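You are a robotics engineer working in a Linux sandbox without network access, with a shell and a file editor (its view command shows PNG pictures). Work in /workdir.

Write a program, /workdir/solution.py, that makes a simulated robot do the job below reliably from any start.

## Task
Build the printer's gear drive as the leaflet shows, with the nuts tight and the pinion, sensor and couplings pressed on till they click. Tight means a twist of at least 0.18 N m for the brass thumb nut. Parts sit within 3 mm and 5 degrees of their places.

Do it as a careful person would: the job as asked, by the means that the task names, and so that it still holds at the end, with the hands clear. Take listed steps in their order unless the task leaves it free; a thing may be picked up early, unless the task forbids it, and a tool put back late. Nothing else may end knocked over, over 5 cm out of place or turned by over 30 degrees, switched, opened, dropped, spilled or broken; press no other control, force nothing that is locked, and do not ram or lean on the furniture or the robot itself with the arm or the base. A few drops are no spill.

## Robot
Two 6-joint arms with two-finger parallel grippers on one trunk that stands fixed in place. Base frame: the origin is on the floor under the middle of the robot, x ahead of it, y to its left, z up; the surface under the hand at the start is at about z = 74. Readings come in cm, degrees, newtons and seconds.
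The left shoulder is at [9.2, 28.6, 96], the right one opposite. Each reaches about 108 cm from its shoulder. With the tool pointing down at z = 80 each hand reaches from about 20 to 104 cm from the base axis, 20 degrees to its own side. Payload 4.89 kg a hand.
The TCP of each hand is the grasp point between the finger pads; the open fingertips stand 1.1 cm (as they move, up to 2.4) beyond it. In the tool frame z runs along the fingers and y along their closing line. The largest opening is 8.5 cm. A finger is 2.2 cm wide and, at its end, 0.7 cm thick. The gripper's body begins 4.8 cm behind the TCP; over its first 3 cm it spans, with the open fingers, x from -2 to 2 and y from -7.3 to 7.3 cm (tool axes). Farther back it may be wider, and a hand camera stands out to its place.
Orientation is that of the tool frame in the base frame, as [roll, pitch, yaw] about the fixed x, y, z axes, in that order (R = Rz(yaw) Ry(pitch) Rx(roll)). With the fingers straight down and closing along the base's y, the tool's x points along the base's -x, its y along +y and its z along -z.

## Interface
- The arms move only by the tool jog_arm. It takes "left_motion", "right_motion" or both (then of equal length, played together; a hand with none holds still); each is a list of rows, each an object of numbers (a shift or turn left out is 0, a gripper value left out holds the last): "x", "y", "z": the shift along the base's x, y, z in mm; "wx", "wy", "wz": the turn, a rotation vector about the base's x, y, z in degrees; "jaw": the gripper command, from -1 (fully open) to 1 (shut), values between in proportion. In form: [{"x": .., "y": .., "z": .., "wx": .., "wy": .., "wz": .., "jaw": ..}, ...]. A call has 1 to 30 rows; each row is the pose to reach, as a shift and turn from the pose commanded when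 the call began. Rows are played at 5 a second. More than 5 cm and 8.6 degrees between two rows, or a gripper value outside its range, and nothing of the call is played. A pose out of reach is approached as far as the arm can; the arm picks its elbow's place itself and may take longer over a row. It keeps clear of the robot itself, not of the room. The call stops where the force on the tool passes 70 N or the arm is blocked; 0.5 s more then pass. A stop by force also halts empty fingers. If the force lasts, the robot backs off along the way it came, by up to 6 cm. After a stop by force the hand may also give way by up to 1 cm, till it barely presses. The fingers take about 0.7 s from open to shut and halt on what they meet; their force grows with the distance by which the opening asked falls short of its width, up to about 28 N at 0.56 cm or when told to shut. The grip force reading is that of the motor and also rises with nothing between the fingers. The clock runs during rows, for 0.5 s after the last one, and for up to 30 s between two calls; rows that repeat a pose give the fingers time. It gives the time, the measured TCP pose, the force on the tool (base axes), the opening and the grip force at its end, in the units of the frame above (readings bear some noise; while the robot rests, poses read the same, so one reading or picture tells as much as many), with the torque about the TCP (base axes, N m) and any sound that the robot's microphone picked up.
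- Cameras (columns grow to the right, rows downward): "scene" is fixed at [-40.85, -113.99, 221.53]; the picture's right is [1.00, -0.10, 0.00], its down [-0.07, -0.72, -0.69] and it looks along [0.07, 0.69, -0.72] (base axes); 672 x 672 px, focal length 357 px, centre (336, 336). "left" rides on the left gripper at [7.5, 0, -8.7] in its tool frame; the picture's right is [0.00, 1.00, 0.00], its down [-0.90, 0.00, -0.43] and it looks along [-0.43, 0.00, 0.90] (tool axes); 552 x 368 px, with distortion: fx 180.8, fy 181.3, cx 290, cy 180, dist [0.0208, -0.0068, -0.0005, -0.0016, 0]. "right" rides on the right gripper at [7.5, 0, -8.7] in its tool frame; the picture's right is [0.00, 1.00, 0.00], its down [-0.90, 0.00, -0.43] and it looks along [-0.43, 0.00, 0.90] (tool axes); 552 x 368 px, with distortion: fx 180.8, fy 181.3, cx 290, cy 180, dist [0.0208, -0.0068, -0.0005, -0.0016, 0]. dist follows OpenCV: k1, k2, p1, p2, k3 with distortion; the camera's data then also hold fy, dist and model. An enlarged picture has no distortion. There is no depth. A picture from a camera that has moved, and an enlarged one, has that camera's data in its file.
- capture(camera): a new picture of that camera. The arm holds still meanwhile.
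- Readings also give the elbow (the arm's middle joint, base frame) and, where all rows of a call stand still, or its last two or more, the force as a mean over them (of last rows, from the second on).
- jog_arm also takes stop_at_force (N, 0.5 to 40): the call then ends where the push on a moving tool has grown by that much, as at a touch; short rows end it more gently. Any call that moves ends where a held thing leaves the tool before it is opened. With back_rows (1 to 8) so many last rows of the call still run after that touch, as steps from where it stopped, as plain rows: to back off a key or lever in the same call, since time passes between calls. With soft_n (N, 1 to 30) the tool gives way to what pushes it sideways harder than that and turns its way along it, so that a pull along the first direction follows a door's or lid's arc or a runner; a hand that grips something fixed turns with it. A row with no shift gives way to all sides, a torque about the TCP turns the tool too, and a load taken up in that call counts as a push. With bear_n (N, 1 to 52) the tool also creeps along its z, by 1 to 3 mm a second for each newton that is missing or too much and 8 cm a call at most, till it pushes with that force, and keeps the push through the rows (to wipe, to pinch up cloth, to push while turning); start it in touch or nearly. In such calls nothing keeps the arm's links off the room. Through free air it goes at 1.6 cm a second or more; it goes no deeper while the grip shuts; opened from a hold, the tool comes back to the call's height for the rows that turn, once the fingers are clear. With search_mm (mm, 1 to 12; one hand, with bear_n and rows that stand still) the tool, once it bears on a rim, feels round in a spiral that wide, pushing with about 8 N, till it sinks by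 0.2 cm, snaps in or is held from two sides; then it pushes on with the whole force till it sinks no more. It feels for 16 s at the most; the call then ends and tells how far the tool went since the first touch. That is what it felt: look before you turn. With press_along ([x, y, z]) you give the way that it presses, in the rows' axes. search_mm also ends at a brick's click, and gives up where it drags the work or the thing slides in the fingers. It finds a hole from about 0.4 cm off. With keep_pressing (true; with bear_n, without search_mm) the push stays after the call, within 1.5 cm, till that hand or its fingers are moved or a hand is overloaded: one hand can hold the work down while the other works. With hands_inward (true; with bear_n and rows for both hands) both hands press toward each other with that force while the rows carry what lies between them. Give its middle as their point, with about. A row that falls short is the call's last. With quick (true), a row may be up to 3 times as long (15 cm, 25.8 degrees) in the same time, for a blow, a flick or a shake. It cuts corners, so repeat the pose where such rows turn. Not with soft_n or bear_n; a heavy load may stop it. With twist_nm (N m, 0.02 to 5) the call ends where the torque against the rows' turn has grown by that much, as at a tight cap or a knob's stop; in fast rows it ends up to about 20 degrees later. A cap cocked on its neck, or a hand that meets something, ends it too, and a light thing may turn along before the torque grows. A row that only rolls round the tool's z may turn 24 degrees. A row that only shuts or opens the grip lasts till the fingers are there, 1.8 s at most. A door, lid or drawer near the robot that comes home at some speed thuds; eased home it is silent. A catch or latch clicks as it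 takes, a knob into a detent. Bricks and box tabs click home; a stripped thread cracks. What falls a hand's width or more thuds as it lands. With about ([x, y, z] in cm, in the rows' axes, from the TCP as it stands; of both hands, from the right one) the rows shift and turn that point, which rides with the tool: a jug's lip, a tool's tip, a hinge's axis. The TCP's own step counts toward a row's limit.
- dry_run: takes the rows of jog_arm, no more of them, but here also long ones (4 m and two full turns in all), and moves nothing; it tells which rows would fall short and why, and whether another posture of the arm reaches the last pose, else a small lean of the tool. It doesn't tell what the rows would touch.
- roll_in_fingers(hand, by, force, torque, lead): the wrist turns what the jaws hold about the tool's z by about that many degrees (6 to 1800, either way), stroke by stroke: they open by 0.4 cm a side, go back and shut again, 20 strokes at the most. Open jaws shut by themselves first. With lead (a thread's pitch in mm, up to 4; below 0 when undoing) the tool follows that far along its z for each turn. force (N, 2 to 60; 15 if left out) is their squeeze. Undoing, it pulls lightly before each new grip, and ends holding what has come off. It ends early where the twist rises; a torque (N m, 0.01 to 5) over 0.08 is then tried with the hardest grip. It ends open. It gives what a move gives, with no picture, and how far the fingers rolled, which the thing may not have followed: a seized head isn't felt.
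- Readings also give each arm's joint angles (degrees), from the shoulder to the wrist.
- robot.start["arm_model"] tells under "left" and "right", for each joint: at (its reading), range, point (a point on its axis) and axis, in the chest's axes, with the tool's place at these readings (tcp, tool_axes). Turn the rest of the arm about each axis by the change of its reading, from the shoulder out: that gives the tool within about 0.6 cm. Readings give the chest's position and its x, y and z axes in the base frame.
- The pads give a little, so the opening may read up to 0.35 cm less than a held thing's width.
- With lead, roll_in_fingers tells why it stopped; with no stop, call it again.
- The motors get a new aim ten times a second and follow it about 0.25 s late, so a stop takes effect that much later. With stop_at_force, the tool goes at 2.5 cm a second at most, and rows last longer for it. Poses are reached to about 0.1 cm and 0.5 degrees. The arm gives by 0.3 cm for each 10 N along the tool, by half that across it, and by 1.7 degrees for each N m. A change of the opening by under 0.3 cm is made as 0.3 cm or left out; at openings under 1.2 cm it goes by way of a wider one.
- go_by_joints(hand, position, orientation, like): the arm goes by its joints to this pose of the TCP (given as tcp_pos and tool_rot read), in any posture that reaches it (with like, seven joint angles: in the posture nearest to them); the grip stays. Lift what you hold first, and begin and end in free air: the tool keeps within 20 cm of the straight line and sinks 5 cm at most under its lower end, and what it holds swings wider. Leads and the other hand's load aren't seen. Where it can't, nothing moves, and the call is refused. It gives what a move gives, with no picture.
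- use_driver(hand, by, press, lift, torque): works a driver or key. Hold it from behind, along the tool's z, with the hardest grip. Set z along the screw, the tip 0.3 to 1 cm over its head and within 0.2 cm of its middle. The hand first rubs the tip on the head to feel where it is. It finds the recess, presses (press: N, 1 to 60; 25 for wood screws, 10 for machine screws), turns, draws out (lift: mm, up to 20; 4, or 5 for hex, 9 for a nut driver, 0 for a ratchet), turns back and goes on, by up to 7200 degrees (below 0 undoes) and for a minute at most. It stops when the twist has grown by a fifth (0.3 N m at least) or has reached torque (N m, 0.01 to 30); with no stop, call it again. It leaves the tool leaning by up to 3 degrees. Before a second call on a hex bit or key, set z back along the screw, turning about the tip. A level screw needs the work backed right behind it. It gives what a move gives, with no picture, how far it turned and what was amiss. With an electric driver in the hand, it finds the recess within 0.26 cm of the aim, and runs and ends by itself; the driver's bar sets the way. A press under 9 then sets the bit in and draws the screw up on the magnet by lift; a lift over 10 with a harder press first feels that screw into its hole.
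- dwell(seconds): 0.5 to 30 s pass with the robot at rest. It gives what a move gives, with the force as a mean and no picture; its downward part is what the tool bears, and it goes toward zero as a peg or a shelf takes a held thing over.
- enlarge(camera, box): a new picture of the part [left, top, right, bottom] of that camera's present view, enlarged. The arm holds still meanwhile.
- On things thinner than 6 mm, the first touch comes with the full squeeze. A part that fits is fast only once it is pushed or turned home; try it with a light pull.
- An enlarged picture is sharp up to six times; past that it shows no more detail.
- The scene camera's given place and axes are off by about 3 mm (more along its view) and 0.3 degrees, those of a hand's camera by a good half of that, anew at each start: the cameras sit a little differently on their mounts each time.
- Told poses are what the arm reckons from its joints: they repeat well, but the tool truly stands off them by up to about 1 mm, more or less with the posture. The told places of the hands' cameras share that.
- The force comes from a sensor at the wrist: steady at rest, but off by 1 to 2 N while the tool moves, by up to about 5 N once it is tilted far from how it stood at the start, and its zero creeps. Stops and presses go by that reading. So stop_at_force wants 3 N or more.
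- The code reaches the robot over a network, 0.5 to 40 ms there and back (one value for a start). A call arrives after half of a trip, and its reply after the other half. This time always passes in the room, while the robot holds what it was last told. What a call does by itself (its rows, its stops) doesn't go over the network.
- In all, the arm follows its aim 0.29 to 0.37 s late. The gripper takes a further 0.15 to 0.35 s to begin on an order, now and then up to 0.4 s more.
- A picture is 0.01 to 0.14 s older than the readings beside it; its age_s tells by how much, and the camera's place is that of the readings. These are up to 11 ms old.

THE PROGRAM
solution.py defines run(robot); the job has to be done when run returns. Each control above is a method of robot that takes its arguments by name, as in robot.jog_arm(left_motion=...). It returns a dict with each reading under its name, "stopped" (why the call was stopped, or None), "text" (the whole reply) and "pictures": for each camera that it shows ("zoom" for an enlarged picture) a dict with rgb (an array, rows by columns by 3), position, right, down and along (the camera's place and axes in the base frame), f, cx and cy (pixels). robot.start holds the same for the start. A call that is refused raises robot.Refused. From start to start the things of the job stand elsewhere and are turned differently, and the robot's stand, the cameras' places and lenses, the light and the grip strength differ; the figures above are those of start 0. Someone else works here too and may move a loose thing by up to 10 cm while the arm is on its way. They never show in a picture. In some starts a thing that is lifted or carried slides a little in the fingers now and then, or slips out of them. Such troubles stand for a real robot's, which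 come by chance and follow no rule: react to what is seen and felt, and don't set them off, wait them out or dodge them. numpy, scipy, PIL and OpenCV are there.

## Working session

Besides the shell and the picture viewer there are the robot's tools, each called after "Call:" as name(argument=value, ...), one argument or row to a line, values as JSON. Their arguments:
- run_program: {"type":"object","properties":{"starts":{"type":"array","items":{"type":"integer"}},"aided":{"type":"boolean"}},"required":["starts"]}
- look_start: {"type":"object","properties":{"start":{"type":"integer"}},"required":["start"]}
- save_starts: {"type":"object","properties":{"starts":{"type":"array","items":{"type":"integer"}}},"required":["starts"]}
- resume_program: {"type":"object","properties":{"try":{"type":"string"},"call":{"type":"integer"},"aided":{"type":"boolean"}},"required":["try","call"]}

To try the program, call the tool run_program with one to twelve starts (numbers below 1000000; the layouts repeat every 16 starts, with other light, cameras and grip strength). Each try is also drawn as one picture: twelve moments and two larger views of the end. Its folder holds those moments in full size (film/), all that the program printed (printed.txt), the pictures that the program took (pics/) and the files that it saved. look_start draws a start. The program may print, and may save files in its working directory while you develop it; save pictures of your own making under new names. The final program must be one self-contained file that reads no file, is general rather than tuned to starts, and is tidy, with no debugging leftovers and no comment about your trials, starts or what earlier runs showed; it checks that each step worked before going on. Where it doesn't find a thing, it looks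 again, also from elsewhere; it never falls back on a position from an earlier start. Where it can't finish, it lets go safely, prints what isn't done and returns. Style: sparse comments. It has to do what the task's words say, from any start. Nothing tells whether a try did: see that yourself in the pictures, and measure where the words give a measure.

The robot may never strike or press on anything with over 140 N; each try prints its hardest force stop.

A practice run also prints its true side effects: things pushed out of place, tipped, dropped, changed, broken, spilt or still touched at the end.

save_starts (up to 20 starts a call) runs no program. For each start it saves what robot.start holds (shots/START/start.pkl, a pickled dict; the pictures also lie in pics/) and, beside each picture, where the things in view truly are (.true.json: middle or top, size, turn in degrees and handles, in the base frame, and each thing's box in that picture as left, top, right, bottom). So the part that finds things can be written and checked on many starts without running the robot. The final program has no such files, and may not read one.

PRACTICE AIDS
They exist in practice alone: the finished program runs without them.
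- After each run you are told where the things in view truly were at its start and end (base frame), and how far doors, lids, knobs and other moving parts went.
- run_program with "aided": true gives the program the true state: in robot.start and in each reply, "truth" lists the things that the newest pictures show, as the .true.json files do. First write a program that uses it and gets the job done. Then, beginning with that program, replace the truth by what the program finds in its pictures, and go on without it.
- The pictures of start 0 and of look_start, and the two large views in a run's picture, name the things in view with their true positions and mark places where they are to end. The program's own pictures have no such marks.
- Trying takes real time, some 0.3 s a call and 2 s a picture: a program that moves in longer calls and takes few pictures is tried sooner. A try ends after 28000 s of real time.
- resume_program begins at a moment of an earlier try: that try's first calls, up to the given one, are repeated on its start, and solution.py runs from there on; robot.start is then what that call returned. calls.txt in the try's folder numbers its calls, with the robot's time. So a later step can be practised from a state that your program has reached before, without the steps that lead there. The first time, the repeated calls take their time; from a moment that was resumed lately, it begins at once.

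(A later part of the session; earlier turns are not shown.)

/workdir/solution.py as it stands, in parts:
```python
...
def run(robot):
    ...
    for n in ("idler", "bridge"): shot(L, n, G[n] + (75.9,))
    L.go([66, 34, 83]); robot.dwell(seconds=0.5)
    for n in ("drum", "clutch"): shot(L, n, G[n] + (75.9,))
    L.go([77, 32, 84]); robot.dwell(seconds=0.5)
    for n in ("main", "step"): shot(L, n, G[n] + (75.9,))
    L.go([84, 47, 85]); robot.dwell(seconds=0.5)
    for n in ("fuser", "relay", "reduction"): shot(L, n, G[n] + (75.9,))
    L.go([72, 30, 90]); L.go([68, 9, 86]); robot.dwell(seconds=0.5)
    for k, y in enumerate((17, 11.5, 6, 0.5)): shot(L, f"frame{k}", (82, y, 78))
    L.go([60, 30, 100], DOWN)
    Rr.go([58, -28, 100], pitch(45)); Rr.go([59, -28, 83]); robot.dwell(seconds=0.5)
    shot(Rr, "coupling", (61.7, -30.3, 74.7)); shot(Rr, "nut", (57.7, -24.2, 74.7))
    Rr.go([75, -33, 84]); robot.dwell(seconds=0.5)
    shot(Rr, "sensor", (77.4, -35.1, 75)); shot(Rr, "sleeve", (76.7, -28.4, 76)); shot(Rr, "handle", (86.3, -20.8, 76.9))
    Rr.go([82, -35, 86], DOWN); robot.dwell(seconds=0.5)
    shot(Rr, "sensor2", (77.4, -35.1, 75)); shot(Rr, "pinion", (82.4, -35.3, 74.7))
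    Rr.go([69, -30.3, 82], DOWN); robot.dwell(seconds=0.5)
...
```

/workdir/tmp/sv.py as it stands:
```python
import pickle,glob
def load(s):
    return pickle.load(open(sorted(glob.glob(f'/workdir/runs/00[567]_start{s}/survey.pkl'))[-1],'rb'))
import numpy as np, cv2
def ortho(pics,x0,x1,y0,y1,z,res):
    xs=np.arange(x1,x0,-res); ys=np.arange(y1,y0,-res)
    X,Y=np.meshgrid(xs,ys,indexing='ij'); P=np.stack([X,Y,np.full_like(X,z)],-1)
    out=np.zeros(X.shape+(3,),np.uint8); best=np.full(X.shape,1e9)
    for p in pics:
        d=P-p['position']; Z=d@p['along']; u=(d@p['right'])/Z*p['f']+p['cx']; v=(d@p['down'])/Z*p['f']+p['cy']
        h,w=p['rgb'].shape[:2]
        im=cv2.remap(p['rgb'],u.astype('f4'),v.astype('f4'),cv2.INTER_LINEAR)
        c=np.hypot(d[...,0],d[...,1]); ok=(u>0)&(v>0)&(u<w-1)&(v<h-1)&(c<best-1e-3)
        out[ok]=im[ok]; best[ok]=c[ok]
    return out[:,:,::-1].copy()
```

View /workdir/tmp/a.png

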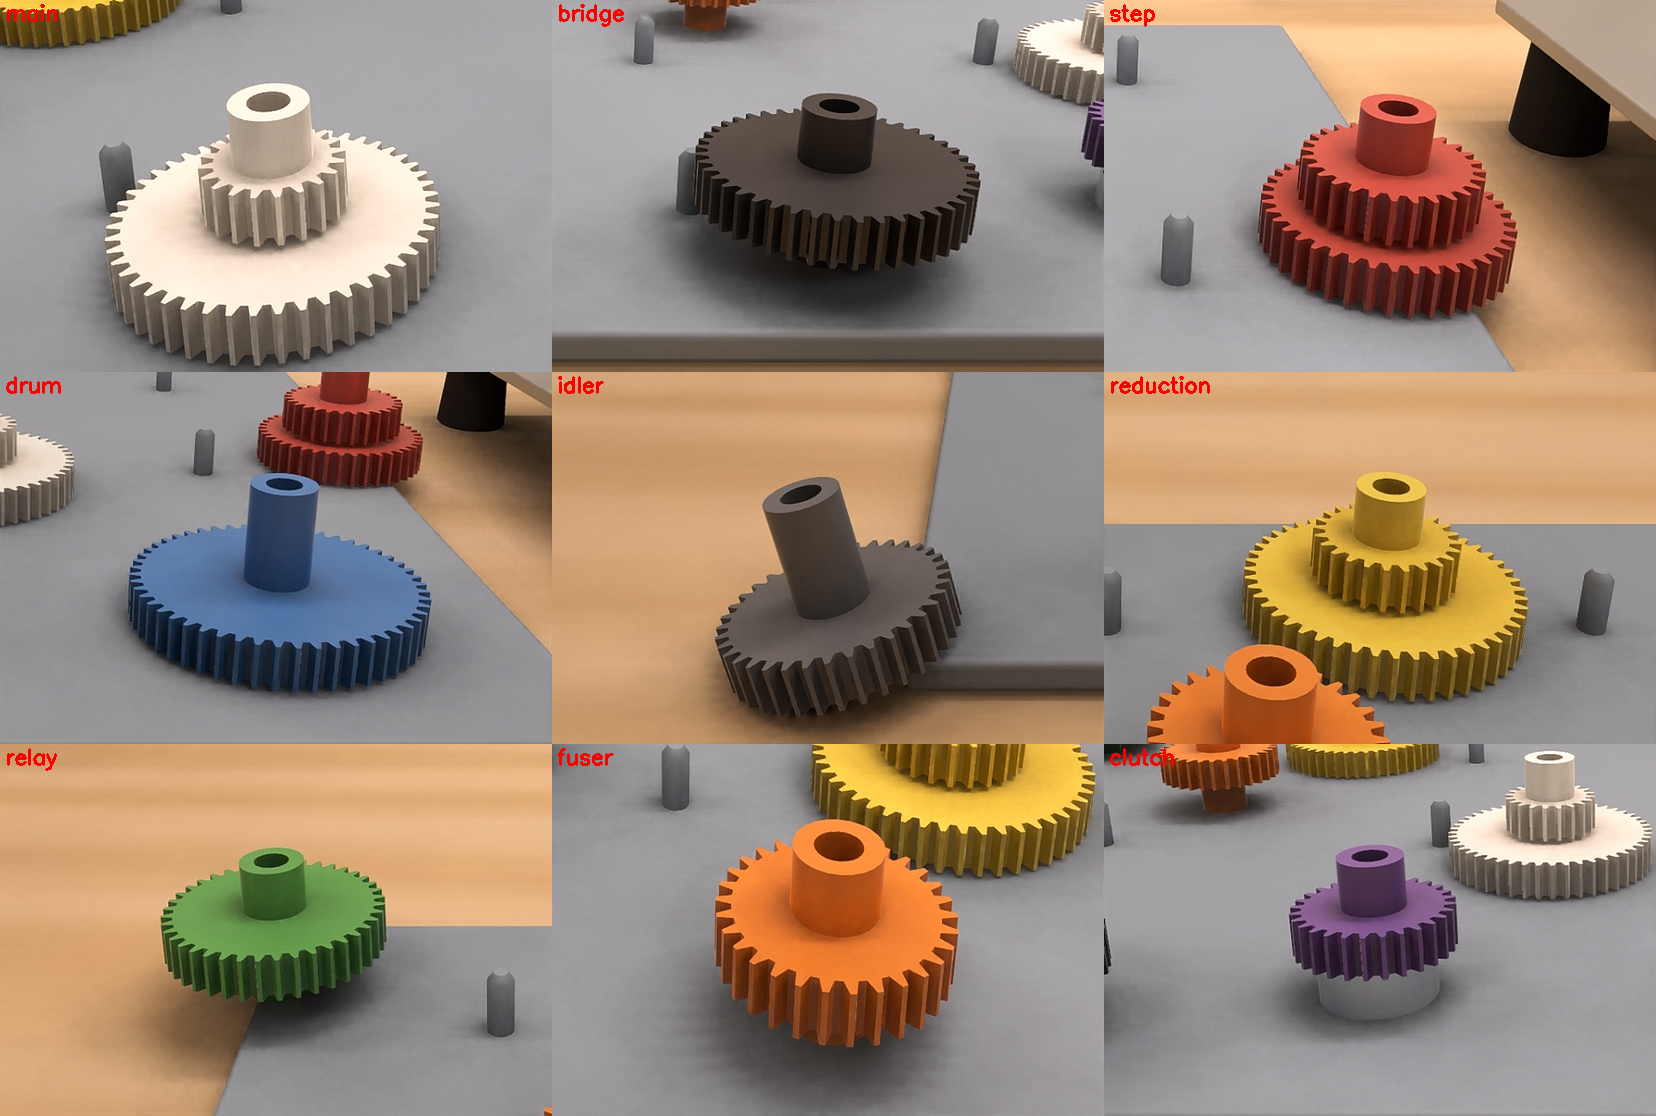

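View /workdir/tmp/b.png

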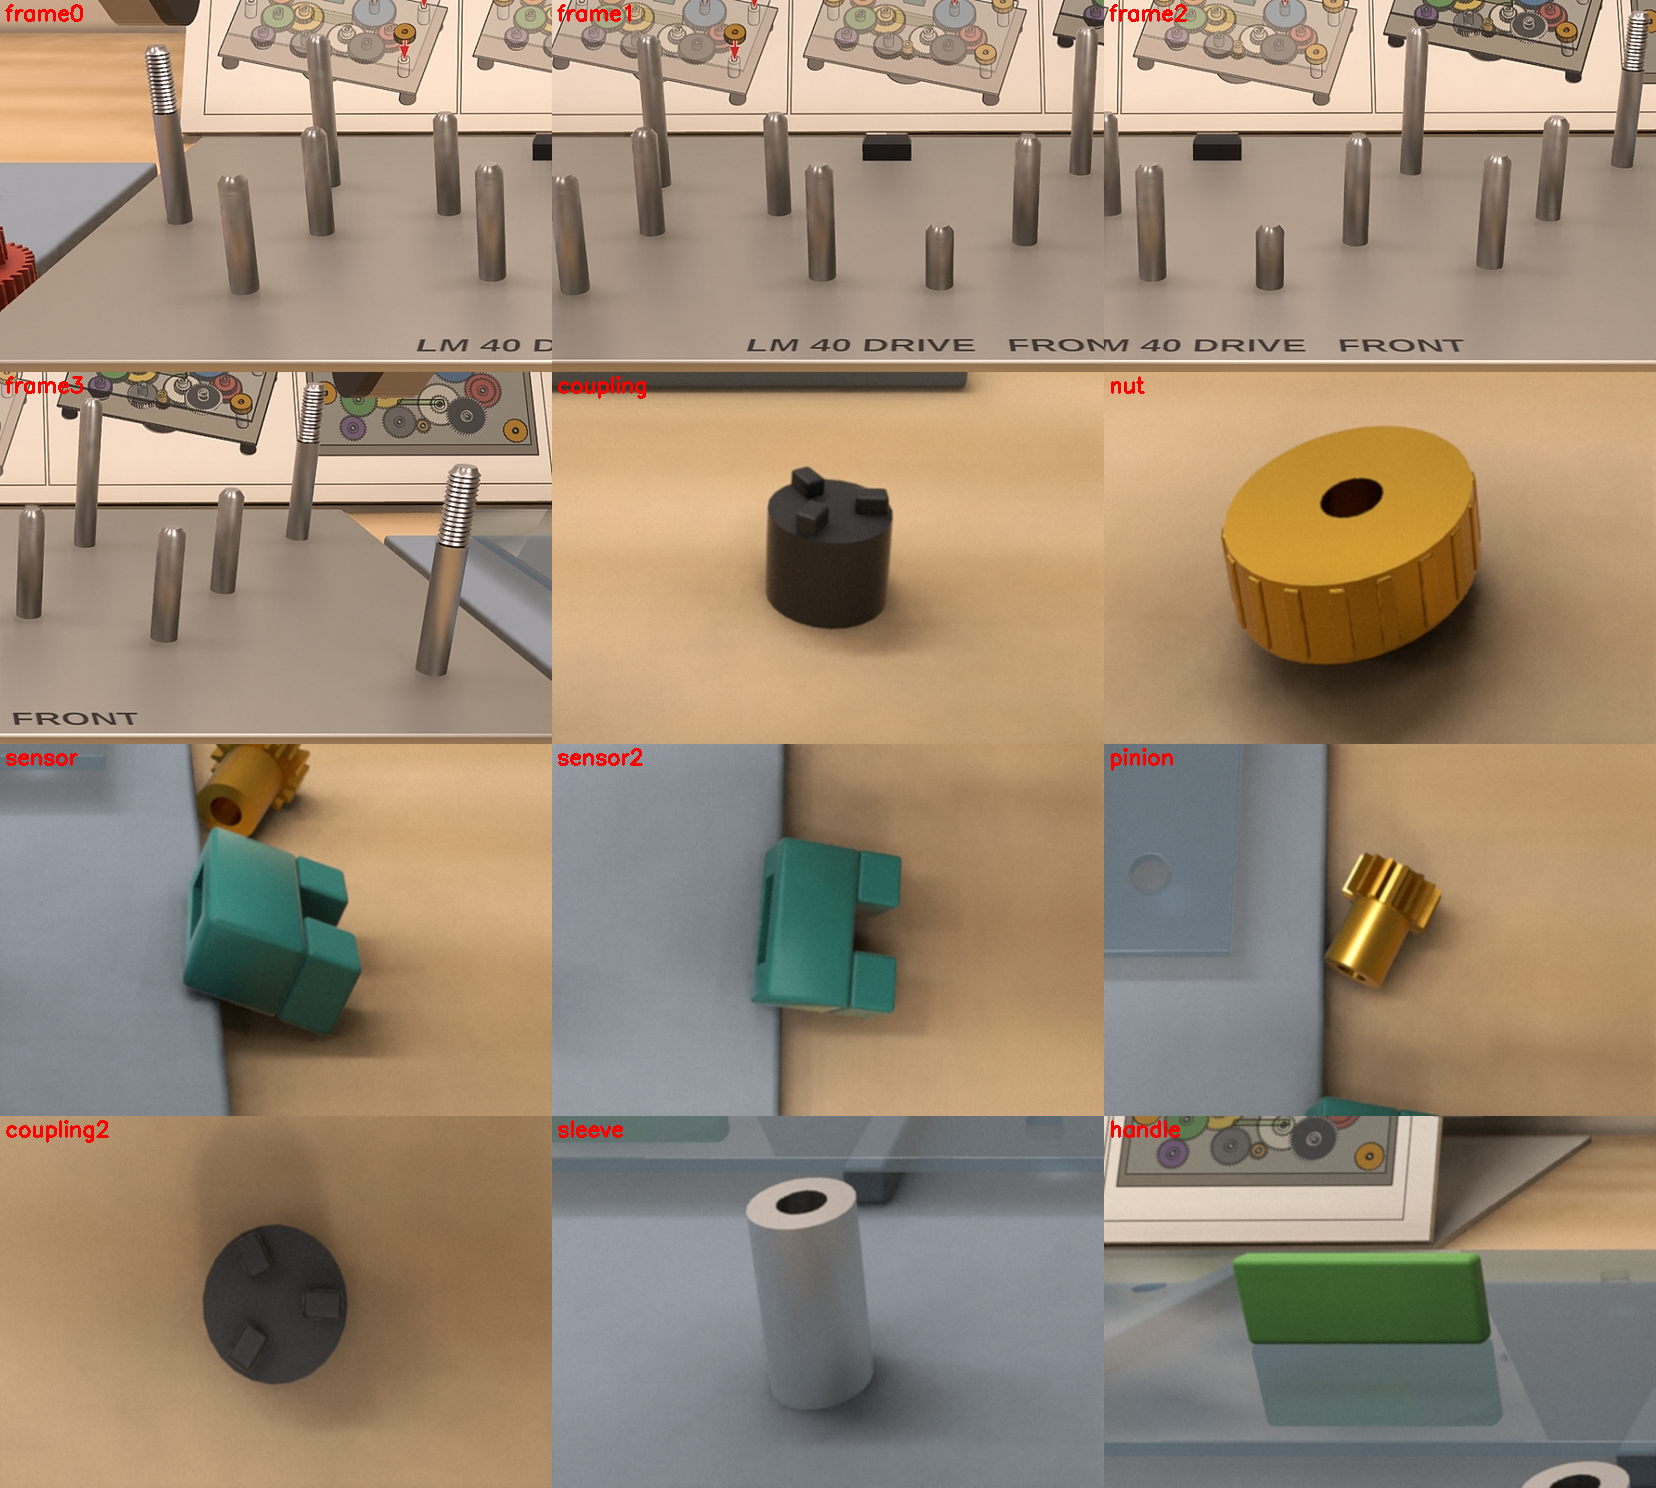

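View /workdir/tmp/c.png

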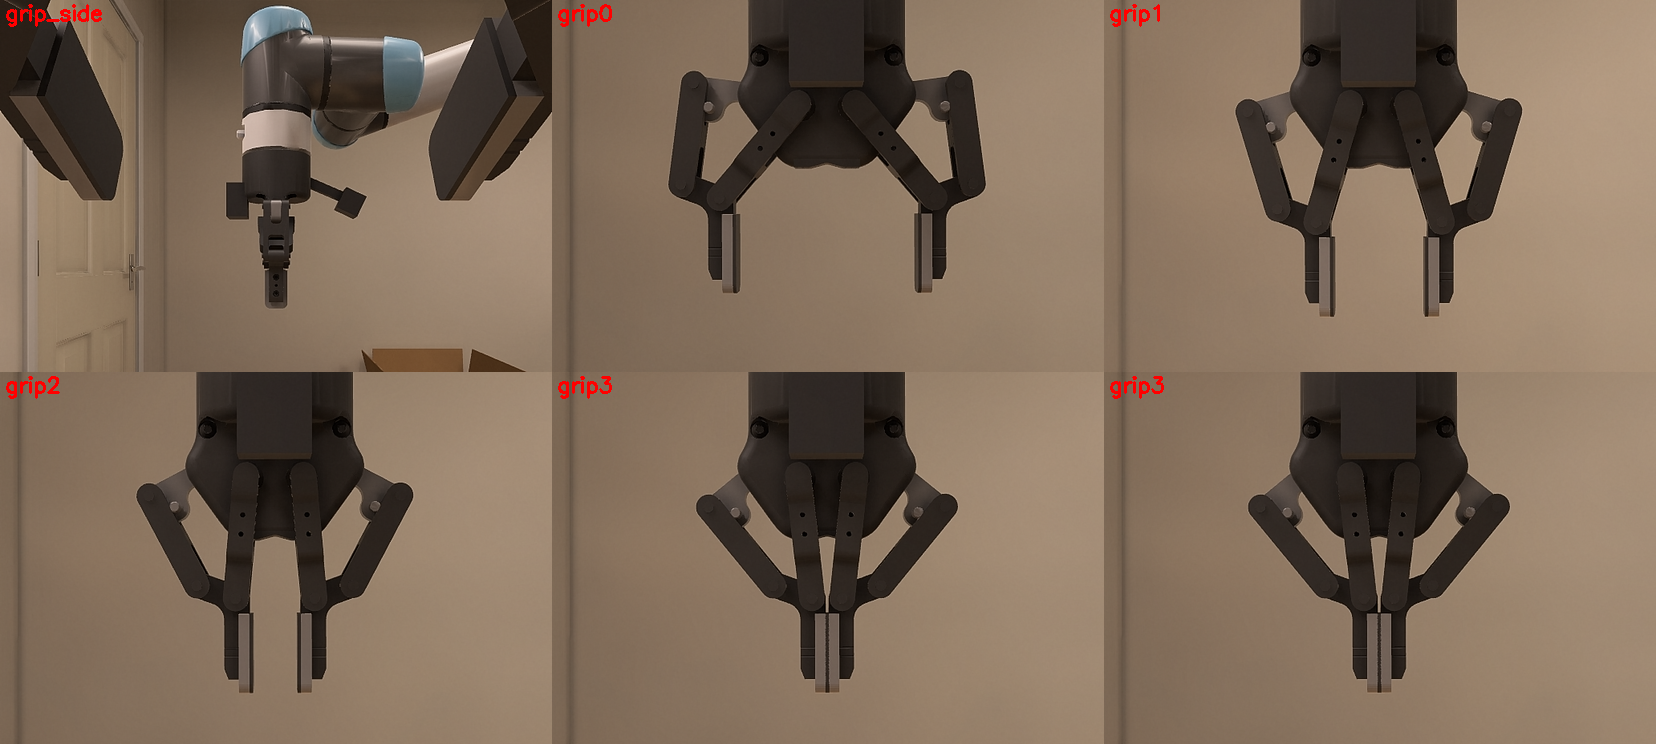

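```bash
mkdir -p /workdir/src; cd /workdir/src; cat > a_geo.py <<'EOF'
"""Builds the printer's gear drive. Lengths are in cm, poses are 4x4 matrices in the base frame."""
import itertools

import cv2
import numpy as np
from scipy.spatial.transform import Rotation

X, Y, Z = np.eye(3)


def unit(v):
    return v / (np.linalg.norm(v, axis=-1, keepdims=True) + 1e-12)


def turn(axis, degrees):
    return cv2.Rodrigues(np.radians(degrees) * np.asarray(axis, float))[0]


def rotvec(R):
    return Rotation.from_matrix(R).as_rotvec(degrees=True)


def angle(a, b):
    return np.degrees(np.arccos(np.clip(unit(a) @ unit(b), -1, 1)))


def swing(a, b):
    """The least turn that takes direction a to direction b."""
    axis = np.cross(a, b)
    if np.linalg.norm(axis) < 1e-6:
        axis = np.cross(a, X if abs(a[0]) < 0.9 else Y)
    return turn(unit(axis), angle(a, b))


def pose(R=np.eye(3), p=(0, 0, 0)):
    T = np.eye(4)
    T[:3, :3], T[:3, 3] = R, p
    return T


def inv(T):
    return pose(T[:3, :3].T, -T[:3, :3].T @ T[:3, 3])


def apply(T, points):
    return np.asarray(points, float) @ T[:3, :3].T + T[:3, 3]


def shifted(T, by):
    return pose(T[:3, :3], T[:3, 3] + by)


def nudged(T, step, pivot):
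    """T turned about the pivot by step[:3] (radians) and shifted by step[3:]."""
    R = cv2.Rodrigues(np.array(step[:3], float))[0]
    return pose(R, pivot - R @ pivot + step[3:]) @ T


def spaced(a, b, gap):
    n = max(1, int(np.ceil(abs(b - a) / gap)))
    return a + (b - a) * (np.arange(n) + 0.5) / n


def circle(n):
    a = (np.arange(n) + 0.5) * 2 * np.pi / n
    return np.c_[np.cos(a), np.sin(a), np.zeros(n)]


class Rod:
    """An upright cylinder, with or without teeth."""

    def __init__(self, r, z0, z1, x=0.0, y=0.0, teeth=False, rims=(True, True)):
        self.r, self.z0, self.z1, self.teeth, self.rims = r, z0, z1, teeth, rims
        self.middle = np.array([x, y, (z0 + z1) / 2])
        self.half = np.array([r, r, (z1 - z0) / 2])

    def distance(self, points):
        d = points - self.middle
        a, b = np.hypot(d[:, 0], d[:, 1]) - self.r, np.abs(d[:, 2]) - self.half[2]
        return np.hypot(np.maximum(a, 0), np.maximum(b, 0)) + np.minimum(np.maximum(a, b), 0)

    def hides(self, points, eye, grow):
        p, d = points - self.middle, eye - points + 1e-9
        r, h = self.r + grow - 0.1 * self.teeth, self.half[2] + grow
        a, b = (d[:, :2] ** 2).sum(1), (p[:, :2] * d[:, :2]).sum(1)
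        disc = b * b - a * ((p[:, :2] ** 2).sum(1) - r * r)
        root = np.sqrt(np.maximum(disc, 0))
        t0, t1 = (-h - p[:, 2]) / d[:, 2], (h - p[:, 2]) / d[:, 2]
        near = np.maximum(np.maximum((-b - root) / a, np.minimum(t0, t1)), 0)
        return (disc > 0) & (near < np.minimum(np.minimum((root - b) / a, np.maximum(t0, t1)), 1))

    def corners(self, gap=0.3):
        rim = circle(max(12, int(6.3 * self.r / gap))) * self.r + self.middle
        return np.r_[rim - Z * self.half[2], rim + Z * self.half[2]]

    def surface(self, gap):
        rings = [(self.r, z) for z in np.linspace(-1, 1, int(2 * self.half[2] / gap) + 2)]
        rings += [(r, z) for r in np.arange(self.r - gap, 0, -gap) for z in (-1, 1)]
        return np.concatenate([circle(int(6.3 * r / gap) + 3) * r + self.middle + Z * z * self.half[2] for r, z in rings])

    def edges(self, eye, gap):
        out = [ring_edges(self.middle + Z * self.half[2] * side, self.r - 0.09 * self.teeth, gap, self.teeth)
               for side, shown in zip((-1, 1), self.rims) if shown]
        away = (eye - self.middle) * [1, 1, 0]
        reach = np.linalg.norm(away)
        if reach > 1.5 * self.r:
            for side in (-1, 1):
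                p = self.middle + turn(Z, side * np.degrees(np.arccos(self.r / reach))) @ away * self.r / reach
                steep = reach / np.linalg.norm(eye - self.middle)
                out.append(line_edges(p - Z * self.half[2], p + Z * self.half[2], gap / steep, self.teeth))
        return np.concatenate(out) if out else np.zeros((0, 7))


class Block:
    def __init__(self, x0, x1, y0, y1, z0, z1):
        self.middle = np.array([x0 + x1, y0 + y1, z0 + z1]) / 2
        self.half = np.abs([x1 - x0, y1 - y0, z1 - z0]) / 2

    def distance(self, points):
        d = np.abs(points - self.middle) - self.half
        return np.sqrt((np.maximum(d, 0) ** 2).sum(1)) + np.minimum(d.max(1), 0)

    def hides(self, points, eye, grow):
        p, d = points - self.middle, eye - points + 1e-9
        t0, t1 = (-self.half - grow - p) / d, (self.half + grow - p) / d
        return np.maximum(np.minimum(t0, t1).max(1), 0) < np.minimum(np.maximum(t0, t1).min(1), 1)

    def corners(self):
        return np.array(list(itertools.product((-1, 1), repeat=3))) * self.half + self.middle

    def surface(self, gap):
        axes = [np.linspace(-1, 1, int(2 * h / gap) + 2) for h in self.half]
        grid = np.stack(np.meshgrid(*axes), -1).reshape(-1, 3)
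        return grid[np.abs(grid).max(1) == 1] * self.half + self.middle

    def edges(self, eye, gap):
        c = self.corners()
        return np.concatenate([line_edges(c[i], c[i | bit], gap) for i in range(8) for bit in (1, 2, 4) if not i & bit])


def ring_edges(middle, r, gap, toothed=False):
    """Edge samples are rows of point, direction and whether the edge is toothed."""
    c = circle(max(12, int(6.3 * r / gap)))
    return np.c_[c * r + middle, -c[:, 1], c[:, 0], c[:, 2], np.full(len(c), float(toothed))]


def line_edges(a, b, gap, toothed=False):
    a, b = np.array(a, float), np.array(b, float)
    t = spaced(0, 1, gap / np.linalg.norm(b - a))[:, None]
    return np.c_[a + t * (b - a), np.tile(unit(b - a), (len(t), 1)), np.full(len(t), float(toothed))]


class Shape:
    """Solids, with the marks (bores, holes, slots) that show on them."""

    def __init__(self, solids, marks=(), gap=0.15):
        self.solids, self.marks, self.gap = solids, list(marks), gap
        self.corners = np.concatenate([s.corners() for s in solids])
        self.middle = (self.corners.min(0) + self.corners.max(0)) / 2
        self.radius = np.linalg.norm(self.corners - self.middle, axis=1).max()
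        self.height = self.corners[:, 2].max()


class Body:
    def __init__(self, shape, T):
        self.shape, self.T = shape, T

    @property
    def middle(self):
        return apply(self.T, self.shape.middle)

    @property
    def axis(self):
        return self.T[:3, 2]

    def corners(self):
        return apply(self.T, self.shape.corners)

    def distance(self, points):
        local = apply(inv(self.T), points)
        return np.min([s.distance(local) for s in self.shape.solids], axis=0)

    def hides(self, points, eye, grow):
        back = inv(self.T)
        local, eye = apply(back, points), apply(back, eye)
        return np.any([s.hides(local, eye, grow) for s in self.shape.solids], axis=0)

    def edges(self, eye, covers=()):
        local_eye = apply(inv(self.T), eye)
        e = np.concatenate([s.edges(local_eye, self.shape.gap) for s in self.shape.solids] + self.shape.marks)
        points = apply(self.T, e[:, :3])
        seen = ~self.hides(points, eye, -0.012)
        for other in covers:
            seen &= ~other.hides(points, eye, 0.06)
        return points[seen], e[seen, 3:6] @ self.T[:3, :3].T, e[seen, 6] > 0
EOF
cat > c_see.py <<'EOF'


class View:
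    """An enlarged picture with its camera's pose (axes: right, down, along)."""

    def __init__(self, picture, T, covers=()):
        self.rgb, self.T, self.covers = picture["rgb"], T, list(covers)
        self.f, self.centre = picture["f"], np.array([picture["cx"], picture["cy"]]) - 0.5
        self.size = np.array(self.rgb.shape[1::-1])
        self.blurs = {}

    @property
    def eye(self):
        return self.T[:3, 3]

    def project(self, points):
        d = (points - self.eye) @ self.T[:3, :3]
        return d[..., :2] / np.maximum(d[..., 2:], 0.1) * self.f + self.centre

    def scale(self, point):
        return self.f / max((point - self.eye) @ self.T[:3, 2], 1.0)

    def inside(self, pixels, border=2):
        return ((pixels > border) & (pixels < self.size - 1 - border)).all(-1)

    def ground(self, pixels, z):
        d = (np.asarray(pixels, float) - self.centre) / self.f
        rays = np.concatenate([d, np.ones_like(d[..., :1])], -1) @ self.T[:3, :3].T
        return self.eye + rays * (z - self.eye[2]) / np.minimum(rays[..., 2:], -0.02)

    def log(self, blur):
        level = max(0, int(round(2 * np.log2(max(blur, 0.1) / 0.8))))
        if level not in self.blurs:
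            smooth = cv2.GaussianBlur(self.rgb.astype(np.float32), (0, 0), 0.8 * 2 ** (level / 2))
            self.blurs[level] = np.log(smooth + 12)
        return self.blurs[level]

    def sample(self, pixels, blur):
        return cv2.remap(self.log(blur), pixels.astype(np.float32), None, cv2.INTER_LINEAR, borderMode=cv2.BORDER_REPLICATE)


def match_edges(body, view, spread, covers=()):
    """Each shown edge point's place, the direction across it, the way to the picture's edge, its strength and weight."""
    points, along, toothed = body.edges(view.eye, list(covers) + view.covers)
    pixels = view.project(points)
    keep = view.inside(pixels, 4)
    points, along, toothed, pixels = points[keep], along[keep], toothed[keep], pixels[keep]
    across = unit(np.cross(along, points - view.eye))
    per_cm = (view.project(points + 0.01 * across) - pixels) * 100
    tangent = unit(view.project(points + 0.01 * along) - pixels)
    per_cm -= tangent * (per_cm * tangent).sum(1, keepdims=True)
    way, strength = np.zeros(len(points)), np.zeros(len(points))
    scale = view.scale(body.middle)
    for group, least in ((~toothed, 0.8 / scale), (toothed, max(0.8 / scale, 0.07))):
        if not group.any():
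            continue
        blur = max(spread / 3, least)
        wide = max(spread, 1.5 * blur)
        steps = np.arange(-12, 13) * wide / 5
        line = pixels[group, None] + steps[:, None] * per_cm[group, None]
        colours = view.sample(line, blur * scale)
        slope = np.linalg.norm(colours[:, 2:] - colours[:, :-2], axis=2) / (0.4 * wide) * max(blur, 1.3 / scale)
        steps = steps[1:-1]
        worth = slope / (slope + 0.1) * np.exp(-0.5 * (steps / wide) ** 2)
        worth[:, 1:-1] *= (slope[:, 1:-1] >= slope[:, 2:]) & (slope[:, 1:-1] >= slope[:, :-2])
        best = worth[:, 1:-1].argmax(1) + 1
        rows = np.arange(len(best))
        a, b, c = slope[rows, best - 1], slope[rows, best], slope[rows, best + 1]
        way[group] = steps[best] + np.clip(0.5 * (a - c) / np.minimum(a - 2 * b + c, -1e-6), -0.5, 0.5) * wide / 5
        strength[group] = (worth[rows, best] > 0) * b * b / (b * b + 0.04 ** 2)
    slack = np.where(toothed, max(spread, 0.1), max(spread, 1.2 / scale))
    return points, across, way, strength, slack


COARSE = (0.4, 0.3, 0.2, 0.14, 0.1, 0.07, 0.05, 0.035, 0.025)
FINE = COARSE[3:]


def edge_rows(body, view, spread, covers):
    points, across, way, strength, slack = match_edges(body, view, spread, covers)
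    weight = np.sqrt(strength / (1 + (2 * way / slack) ** 2)) / slack / 4
    return points, across * weight[:, None], way * weight


def fit(body, views, leeway, spreads=COARSE, covers=(), axes=np.eye(3)):
    """The body moved onto the pictures' edges. Leeway: expected error about (degrees) and along (cm) the axes."""
    stiff = np.kron(np.eye(2), axes.T) / np.r_[np.radians(leeway[:3]), leeway[3:]][:, None]
    body, moved = Body(body.shape, body.T), np.zeros(6)
    for spread in spreads:
        rows, gaps = [stiff], [-stiff @ moved]
        for view in views:
            points, across, way = edge_rows(body, view, spread, covers)
            rows.append(np.c_[np.cross(points - body.middle, across), across])
            gaps.append(way)
        step = np.linalg.lstsq(np.concatenate(rows), np.concatenate(gaps), rcond=None)[0]
        body.T = nudged(body.T, step, body.middle)
        moved += step
    return body


def edge_score(body, views, covers=(), spread=0.04):
    """The share of the body's edges that the pictures show."""
    found = [match_edges(body, view, spread, covers) for view in views]
    hits = np.concatenate([strength * np.exp(-0.5 * (way / slack) ** 2) for _, _, way, strength, slack in found])
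    return hits.sum() / max(len(hits), 30)
EOF
cat > ../tmp/dev.py <<'EOF'
import sys,glob,pickle,os
import numpy as np, cv2
np.set_printoptions(precision=3,suppress=True,linewidth=170)
for f in sorted(glob.glob('/workdir/src/[a-y]_*.py')): exec(compile(open(f).read(),f,'exec'))
def camT(p):
    M=np.c_[p['right'],p['down'],p['along']]; u,_,v=np.linalg.svd(M); return pose(u@v,p['position'])
def V(p): return View(p,camT(p))
def draw(view,bodies,k=1,crop=None,col=(0,0,255),covers=()):
    im=cv2.resize(view.rgb[:,:,::-1],None,fx=k,fy=k,interpolation=cv2.INTER_CUBIC).copy()
    for b in bodies:
        P,_,t=b.edges(view.eye,list(covers)+view.covers)
        for q,tt in zip((view.project(P)+0.5)*k-0.5,t):
            if abs(q).max()<1e4: cv2.circle(im,(int(q[0]*16),int(q[1]*16)),14,(255,0,255) if tt else col,-1,cv2.LINE_AA,4)
    if crop:
        c=(view.project(bodies[0].middle)+.5)*k; h=crop*view.scale(bodies[0].middle)*k
        im=cv2.resize(cv2.getRectSubPix(im,(int(2*h),int(2*h)),(float(c[0]),float(c[1]))),(240,240),interpolation=cv2.INTER_AREA)
    return im[::-1,::-1].copy()
def sheet(ims,n,f):
    h=max(i.shape[0] for i in ims); w=max(i.shape[1] for i in ims)
    ims=[cv2.copyMakeBorder(i,0,h-i.shape[0],0,w-i.shape[1],0) for i in ims]
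    while len(ims)%n: ims.append(np.zeros_like(ims[0]))
    cv2.imwrite('/workdir/tmp/'+f,np.vstack([np.hstack(ims[i:i+n]) for i in range(0,len(ims),n)]))
def label(im,t):
    for i,l in enumerate(str(t).split('\n')): cv2.putText(im,l,(3,14+15*i),0,.45,(0,0,0),3); cv2.putText(im,l,(3,14+15*i),0,.45,(0,255,255),1)
    return im
EOF
cd ../tmp; cat > t1.py <<'EOF'
from dev import *
from sv import load, ortho
m=pickle.load(open('../runs/008_start0/meas.pkl','rb'))
o,t=load(0)
pl=[pickle.load(open(f'../runs/004_start0/plate_{a}.pkl','rb')) for a in ('00','01','10','11')]
# pin feet from the oblique pictures (display coords are flipped)
def px(n,u,v,ox,oy):
    h,w=m[n]['rgb'].shape[:2]; return np.array([(551-(u-ox))*w/552,(371-(v-oy))*h/372])
def tri(obs):
    A=0;b=0
    for v,p in obs:
        d=unit(v.ground(p,0)-v.eye); M=np.eye(3)-np.outer(d,d); A=A+M;b=b+M@v.eye
    return np.linalg.solve(A,b)
def ppx(u,v):
    j=1-int(v>=368); i=1-int(u>=552); return V(pl[j*2+i]),np.array([551-u%552,367-v%368])
tops={'studL':(('frame0',156,47,0,0),(177,395)),'fuser':(('frame0',319,36,0,0),(301,271)),'relay':(('frame0',314,129,0,0),(316,431)),'clutch':(('frame0',233,177,0,0),(268,550)),
'reduction':(('frame0',445,114,0,0),(414,387)),'idler':(('frame0',489,166,0,0),(450,524)),'pinion':(('frame1',939,227,552,0),(538,542)),'main':(('frame1',1028,135,552,0),(606,452)),
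'drum':(('frame2',1418,28,1104,0),(666,240)),'bridge':(('frame2',1497,155,1104,0),(706,499)),'step':(('frame2',1556,117,1104,0),(761,397)),'studB':(('frame3',314,383,0,372),(855,219)),'studF':(('frame3',464,467,0,372),(923,567))}
for k,(a,b) in tops.items(): print(k,tri([(V(m[a[0]]),px(*a)),ppx(*b)])-[81.9,8.7,0])
for c in ((226,195),(859,196),(123,668),(954,670)):
    v,p=ppx(*c); print([v.ground(p,z)-[81.9,8.7,0] for z in (76.6,76.8)])
for c in ((485,237),(522,244)):
    v,p=ppx(*c); print([v.ground(p,z)-[81.9,8.7,0] for z in (77.3,)])
EOF
python3 t1.py
```

```text
studL [ 0.02  10.511 81.367]
fuser [ 2.79   7.374 81.073]
relay [-0.72   6.78  79.584]
clutch [-3.999  7.677 79.519]
reduction [ 0.625  3.861 79.573]
idler [-3.323  2.435 79.538]
pinion [-3.773 -0.138 78.323]
main [-1.33  -2.213 79.635]
drum [ 3.859 -4.249 81.089]
bridge [-2.632 -5.141 79.576]
step [ 0.317 -7.198 79.606]
studB [  4.457 -10.365  81.432]
studF [ -4.391 -10.381  81.395]
[array([ 7.354, 12.512, 76.6  ]), array([ 7.267, 12.414, 76.8  ])]
[array([  7.37 , -12.931,  76.6  ]), array([  7.282, -12.837,  76.8  ])]
[array([-7.157, 12.516, 76.6  ]), array([-7.135, 12.418, 76.8  ])]
[array([ -7.188, -12.863,  76.6  ]), array([ -7.166, -12.77 ,  76.8  ])]
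[array([ 5.327,  1.948, 77.3  ])]
[array([ 5.049,  0.533, 77.3  ])]
```

```bash
cd /workdir/tmp; cat > ba.py <<'EOF'
from dev import *
def ba(build,par,sets,sig=0.3,spreads=(0.15,0.1,0.07,0.05,0.04,0.03,0.025,0.025),lee=(3,3,3,.5,.5,.5)):
    """sets: list of [T, views]; each has its own pose."""
    names=list(par); x=np.array([par[k] for k in names],float); x0=x.copy(); n=len(x)
    mk=lambda x: build(dict(zip(names,x)))
    moved=np.zeros((len(sets),6)); st=1/np.r_[np.radians(lee[:3]),lee[3:]]
    for sp in spreads:
        sh=mk(x); pert=[mk(x+1e-5*np.eye(n)[i]) for i in range(n)]
        N=n+6*len(sets); H=np.zeros((N,N)); g=np.zeros(N)
        H[:n,:n]+=np.eye(n)/sig**2; g[:n]-=(x-x0)/sig**2
        for si,s in enumerate(sets):
            b=Body(sh,s[0]); ix=np.r_[np.arange(n),n+6*si+np.arange(6)]
            H[ix[n:],ix[n:]]+=st**2; g[ix[n:]]-=st**2*moved[si]
            for v in s[1]:
                P,A,w=edge_rows(b,v,sp,())
                if not len(P): continue
                le=apply(inv(b.T),v.eye)
                al=lambda q: apply(b.T,np.concatenate([k.edges(le,q.gap) for k in q.solids]+q.marks)[:,:3])
                P0=al(sh)
                from scipy.spatial import cKDTree
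                idx=cKDTree(P0).query(P)[1]
                J=np.zeros((len(P),n))
                for i,q in enumerate(pert):
                    P1=al(q)
                    if P1.shape==P0.shape: J[:,i]=((P1-P0)[idx]*A).sum(1)/1e-5
                J=np.c_[J,np.cross(P-b.middle,A),A]
                H[np.ix_(ix,ix)]+=J.T@J; g[ix]+=J.T@w
        d=np.linalg.solve(H,g); x+=d[:n]
        for si,s in enumerate(sets):
            s[0]=nudged(s[0],d[n+6*si:n+6*si+6],Body(sh,s[0]).middle); moved[si]+=d[n+6*si:n+6*si+6]
    return dict(zip(names,np.round(x,3).tolist())),mk(x)
EOF
cat > t2.py <<'EOF'
from ba import *
from sv import load
m=pickle.load(open('../runs/008_start0/meas.pkl','rb'))
pins=dict(studL=(0.02,10.511,'hs'),fuser=(2.79,7.374,'hl'),relay=(-.72,6.78,'hp'),clutch=(-4,7.677,'hp'),reduction=(.625,3.861,'hp'),idler=(-3.323,2.435,'hp'),pinion=(-3.773,-.138,'hm'),main=(-1.33,-2.213,'hp'),drum=(3.859,-4.249,'hl'),bridge=(-2.632,-5.141,'hp'),step=(.317,-7.198,'hp'),studB=(4.457,-10.365,'hs'),studF=(-4.391,-10.381,'hs'))
par=dict(hs=4.6,hl=4.3,hp=2.8,hm=1.5,r=.3,rt=.18,ch=.2,tx=5.15,ty=1.35,tw=.7,td=.25,th=.5,t=.3)
for k,v in pins.items(): par[k+'x']=v[0]-.05; par[k+'y']=v[1]+.15
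def build(p):
    s=[Block(-7.2,7.2,-12.5,12.5,-p['t'],0),Block(p['tx']-p['td'],p['tx']+p['td'],p['ty']-p['tw'],p['ty']+p['tw'],0,p['th'])]; mk=[]
    for k,v in pins.items():
        s.append(Rod(p['r'],0,p[v[2]]-p['ch'],p[k+'x'],p[k+'y'],rims=(True,True)))
        mk.append(ring_edges(np.array([p[k+'x'],p[k+'y'],p[v[2]]]),p['rt'],.1))
    return Shape(s,mk,.25)
YO={0:0,1:-15,2:-10,3:-10,4:-5,5:-10,6:-5,7:-5,8:-15,9:-15,10:-15,11:0,12:-10,13:-10,14:-15,15:-10}
sets=[[pose(p=(81.95,8.55,76.8)),[V(m[f'frame{k}']) for k in range(4)]+[V(p) for p in load(0)[0]['P']['zoom']]]]
for s in (1,3,4,5,6,7,9,11,13,15):
    o,t=load(s); vs=[V(p) for p in o['P']['zoom']]
    b=fit(Body(build(par),pose(p=(81.9,8.7+YO[s],76.8))),vs,(.3,.3,2,1,1,.2),(.8,.6,.5)+COARSE)
    print(s,b.T[:3,3],rotvec(b.T[:3,:3]),edge_score(b,vs))
    sets.append([b.T,vs])
par,sh=ba(build,par,sets); print(par)
for s in sets: print(s[0][:3,3],rotvec(s[0][:3,:3]),edge_score(Body(sh,s[0]),s[1]))
sheet([draw(sets[0][1][i],[Body(sh,sets[0][0])],1.5) for i in (1,2,4,6)],2,'a.png')
EOF
time python3 t2.py
```

```text
1 [81.984 -6.174 76.633] [-0.102 -0.053 -0.104] 0.855662291129625
3 [81.686 -1.296 76.92 ] [-0.011  0.049  0.153] 0.8547408085743962
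4 [82.203  3.626 76.552] [ 0.067  0.002 -0.099] 0.8524556947309018
5 [81.972 -1.149 76.788] [0.018 0.157 0.064] 0.8317488588213353
6 [81.713  3.735 77.042] [ 0.06   0.089 -0.057] 0.8321414700704747
7 [82.038  3.506 77.024] [-0.036  0.022 -0.135] 0.8374672781428979
9 [81.983 -6.217 76.793] [-0.045  0.039 -0.04 ] 0.8262333323946471
11 [81.623  8.782 76.791] [0.017 0.057 0.025] 0.8379441415110911
13 [82.176 -1.421 76.781] [-0.039 -0.091  0.001] 0.8474576510839189
15 [81.75  -1.524 76.804] [-0.059  0.124 -0.011] 0.8532820901611973
{'hs': 4.441, 'hl': 4.125, 'hp': 2.632, 'hm': 1.414, 'r': 0.291, 'rt': 0.191, 'ch': 0.152, 'tx': 5.08, 'ty': 1.4, 'tw': 0.69, 'td': 0.25, 'th': 0.5, 't': 0.3, 'studLx': 0.001, 'studLy': 10.647, 'fuserx': 2.71, 'fusery': 7.539, 'relayx': -0.756, 'relayy': 6.922, 'clutchx': -4.059, 'clutchy': 7.808, 'reductionx': 0.605, 'reductiony': 4.009, 'idlerx': -3.365, 'idlery': 2.567, 'pinionx': -3.814, 'piniony': -0.008, 'mainx': -1.348, 'mainy': -2.074, 'drumx': 3.797, 'drumy': -4.091, 'bridgex': -2.707, 'bridgey': -4.991, 'stepx': 0.258, 'stepy': -7.062, 'studBx': 4.432, 'studBy': -10.263, 'studFx': -4.414, 'studFy': -10.26}
[81.93   8.585 76.983] [-0.02  -0.299 -0.095] 0.8831448589326276
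[81.986 -6.177 76.645] [-0.164  0.    -0.109] 0.9186004464104948
[81.682 -1.291 76.948] [-0.046  0.111  0.139] 0.9229512189819443
[82.202  3.637 76.55 ] [ 0.017 -0.028 -0.114] 0.931646096900085
[81.971 -1.146 76.805] [0.005 0.351 0.039] 0.9060859057152125
[81.714  3.747 77.092] [ 0.074  0.178 -0.08 ] 0.925190968869097
[82.036  3.519 77.048] [-0.156  0.04  -0.141] 0.9281875198267829
[81.982 -6.225 76.834] [-0.136  0.238 -0.046] 0.8918643760923245
[81.626  8.8   76.816] [-0.114  0.325  0.011] 0.9267825744167102
[82.173 -1.415 76.794] [-0.083 -0.247  0.009] 0.9197607286335968
[81.749 -1.52  76.816] [-0.099  0.218 -0.02 ] 0.9238846803097263
real	0m47.927s
user	1m11.472s
sys	0m0.807s
```

View /workdir/tmp/a.png

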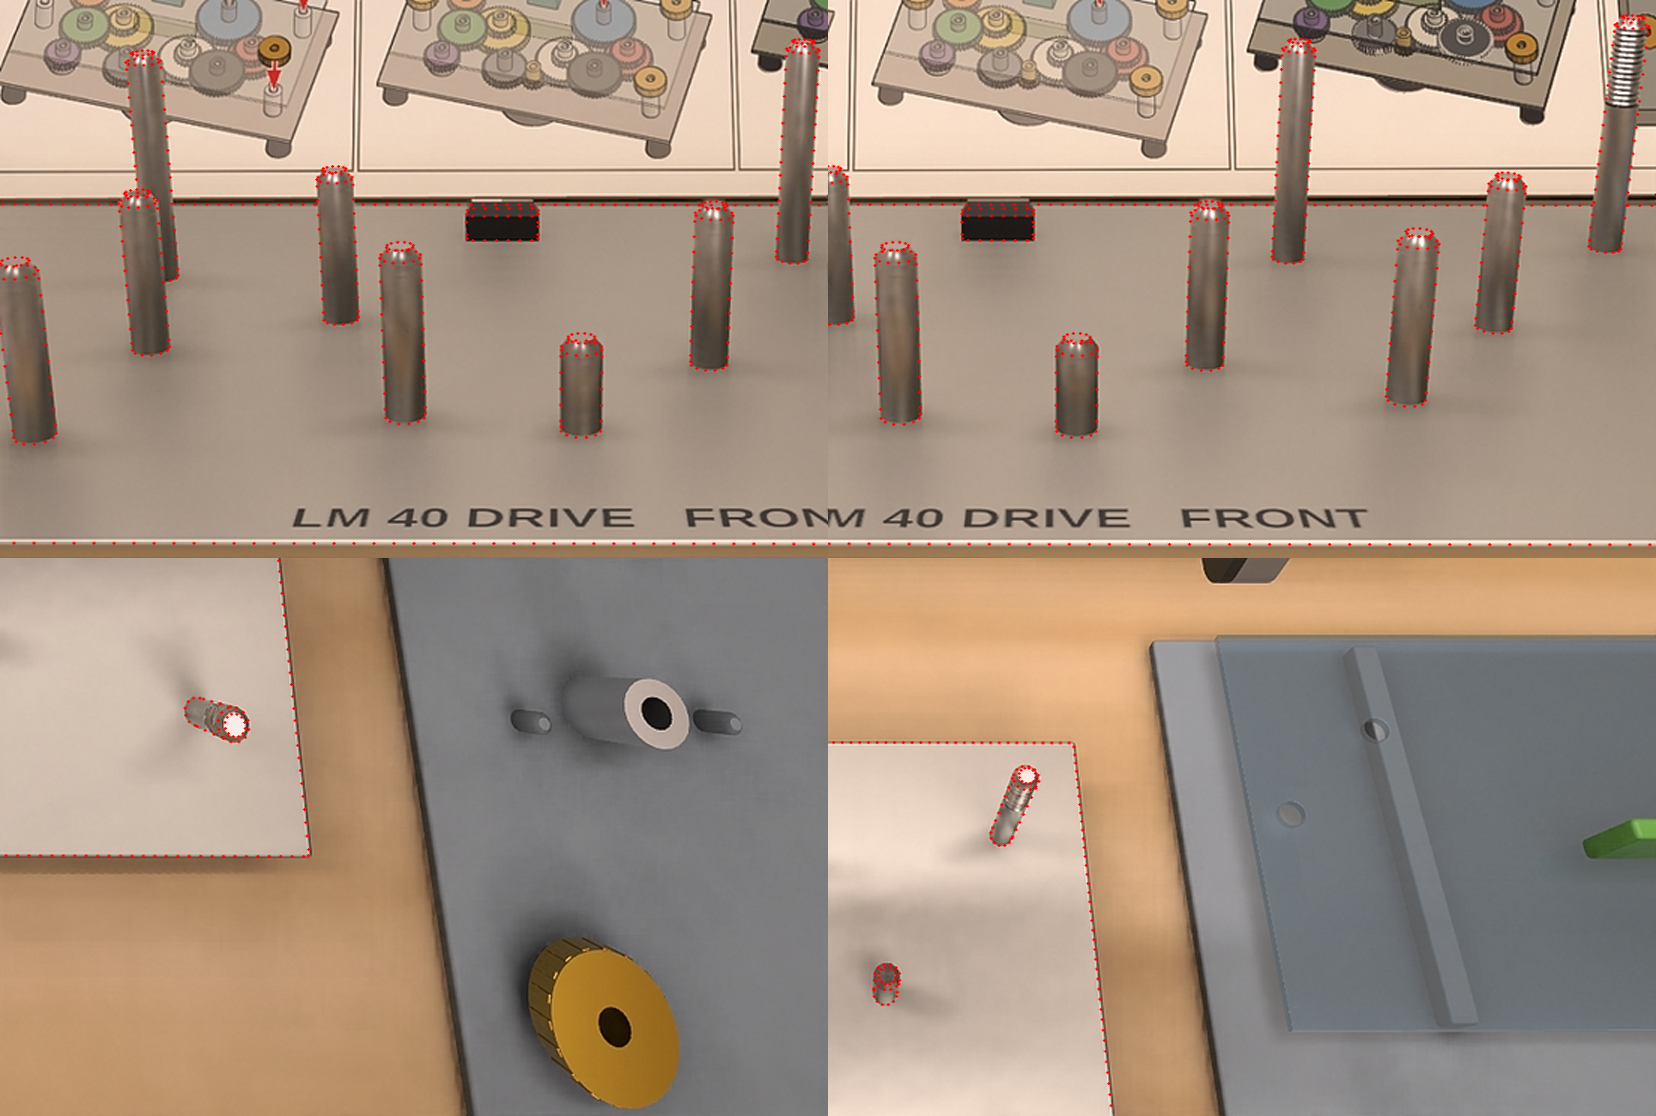

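```bash
cd /workdir/tmp; cat >> sv.py <<'EOF'
YO={0:0,1:-15,2:-10,3:-10,4:-5,5:-10,6:-5,7:-5,8:-15,9:-15,10:-15,11:0,12:-10,13:-10,14:-15,15:-10}
XO={s:5*(s in(10,12)) for s in range(16)}
EOF
cat > t3.py <<'EOF'
from ba import *
from sv import *
m=pickle.load(open('../runs/008_start0/meas.pkl','rb'))
o,t=load(0); tr={x['name'].split()[0]:x for x in t}
def O(r,z): return ring_edges(np.array([0,0,z]),r,.1)
def two(p): return Shape([Rod(p['r0'],0,p['a'],teeth=True),Rod(p['r1'],p['b'],p['c'],teeth=True),Rod(p['h'],p['c'],2.7)],[O(p['bore'],2.7)])
def low(p): return Shape([Rod(p['r0'],0,p['a'],teeth=True),Rod(p['h'],p['a'],2.7)],[O(p['bore'],2.7)])
def high(p): return Shape([Rod(p['r0'],0,p['b']),Rod(p['r1'],p['b'],p['c'],teeth=True),Rod(p['h'],p['c'],2.7)],[O(p['bore'],2.7)])
B=dict(a=.8,b=.9,c=1.7,h=.6,bore=.32)
C=dict(main=(two,2.5,1.1),step=(two,2.1,1.45),reduction=(two,2.5,1.3),drum=(low,2.7,0),idler=(low,1.9,0),bridge=(high,.6,2.3),relay=(high,.6,2.1),fuser=(high,.6,1.6),clutch=(high,1.1,1.5))
ims=[]
for n,(f,r0,r1) in C.items():
    par=dict(B,r0=r0,r1=r1); c=np.array(tr[n]['centre']); R=np.eye(3) if n!='idler' else turn(unit(np.array([-1,-.3,0])),13)
    T=pose(R,c-R@Z*1.35); v=V(m[n])
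    b=fit(Body(f(par),T),[v],(1 if n!='idler' else 10,)*2+(1,.3,.3,.3))
    sets=[[b.T,[v]]]
    for s in (0,1,3,4,5,9,11,13):
        o2,t2=load(s); x=[x for x in t2 if x['name'].startswith(n)][0]
        if x['tilt']: continue
        for k in ('L0','L1'):
            vs=[V(p) for p in o2[k]['zoom']]; vs=[w for w in vs if w.inside(w.project(np.array(x['centre'])),40)]
            if vs: sets.append([fit(Body(f(par),pose(p=np.array(x['centre'])-Z*1.33)),vs[:1],(.3,.3,1,.3,.3,.15)).T,vs[:1]])
    par,sh=ba(f,par,sets,lee=(.5,.5,1,.3,.3,.1)); print(n,len(sets),par)
    ims.append(draw(v,[Body(sh,sets[0][0])]))
sheet(ims,3,'a.png')
EOF
time python3 t3.py
```

```text
main 11 {'a': 0.798, 'b': 0.826, 'c': 1.759, 'h': 0.6, 'bore': 0.286, 'r0': 2.496, 'r1': 1.11}
step 17 {'a': 0.8, 'b': 0.819, 'c': 1.736, 'h': 0.593, 'bore': 0.274, 'r0': 2.123, 'r1': 1.435}
reduction 16 {'a': 0.8, 'b': 0.865, 'c': 1.75, 'h': 0.595, 'bore': 0.272, 'r0': 2.511, 'r1': 1.307}
drum 13 {'a': 0.852, 'b': 0.9, 'c': 1.7, 'h': 0.593, 'bore': 0.294, 'r0': 2.707, 'r1': 0.0}
idler 12 {'a': 0.835, 'b': 0.9, 'c': 1.7, 'h': 0.594, 'bore': 0.268, 'r0': 1.916, 'r1': 0.0}
bridge 13 {'a': 0.8, 'b': 1.021, 'c': 1.738, 'h': 0.593, 'bore': 0.295, 'r0': 0.607, 'r1': 2.328}
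relay 10 {'a': 0.8, 'b': 0.926, 'c': 1.751, 'h': 0.597, 'bore': 0.282, 'r0': 0.616, 'r1': 2.081}
fuser 14 {'a': 0.8, 'b': 1.031, 'c': 1.746, 'h': 0.595, 'bore': 0.273, 'r0': 0.612, 'r1': 1.609}
clutch 16 {'a': 0.8, 'b': 0.994, 'c': 1.747, 'h': 0.596, 'bore': 0.292, 'r0': 1.108, 'r1': 1.528}
real	0m8.938s
user	0m8.663s
sys	0m0.394s
```

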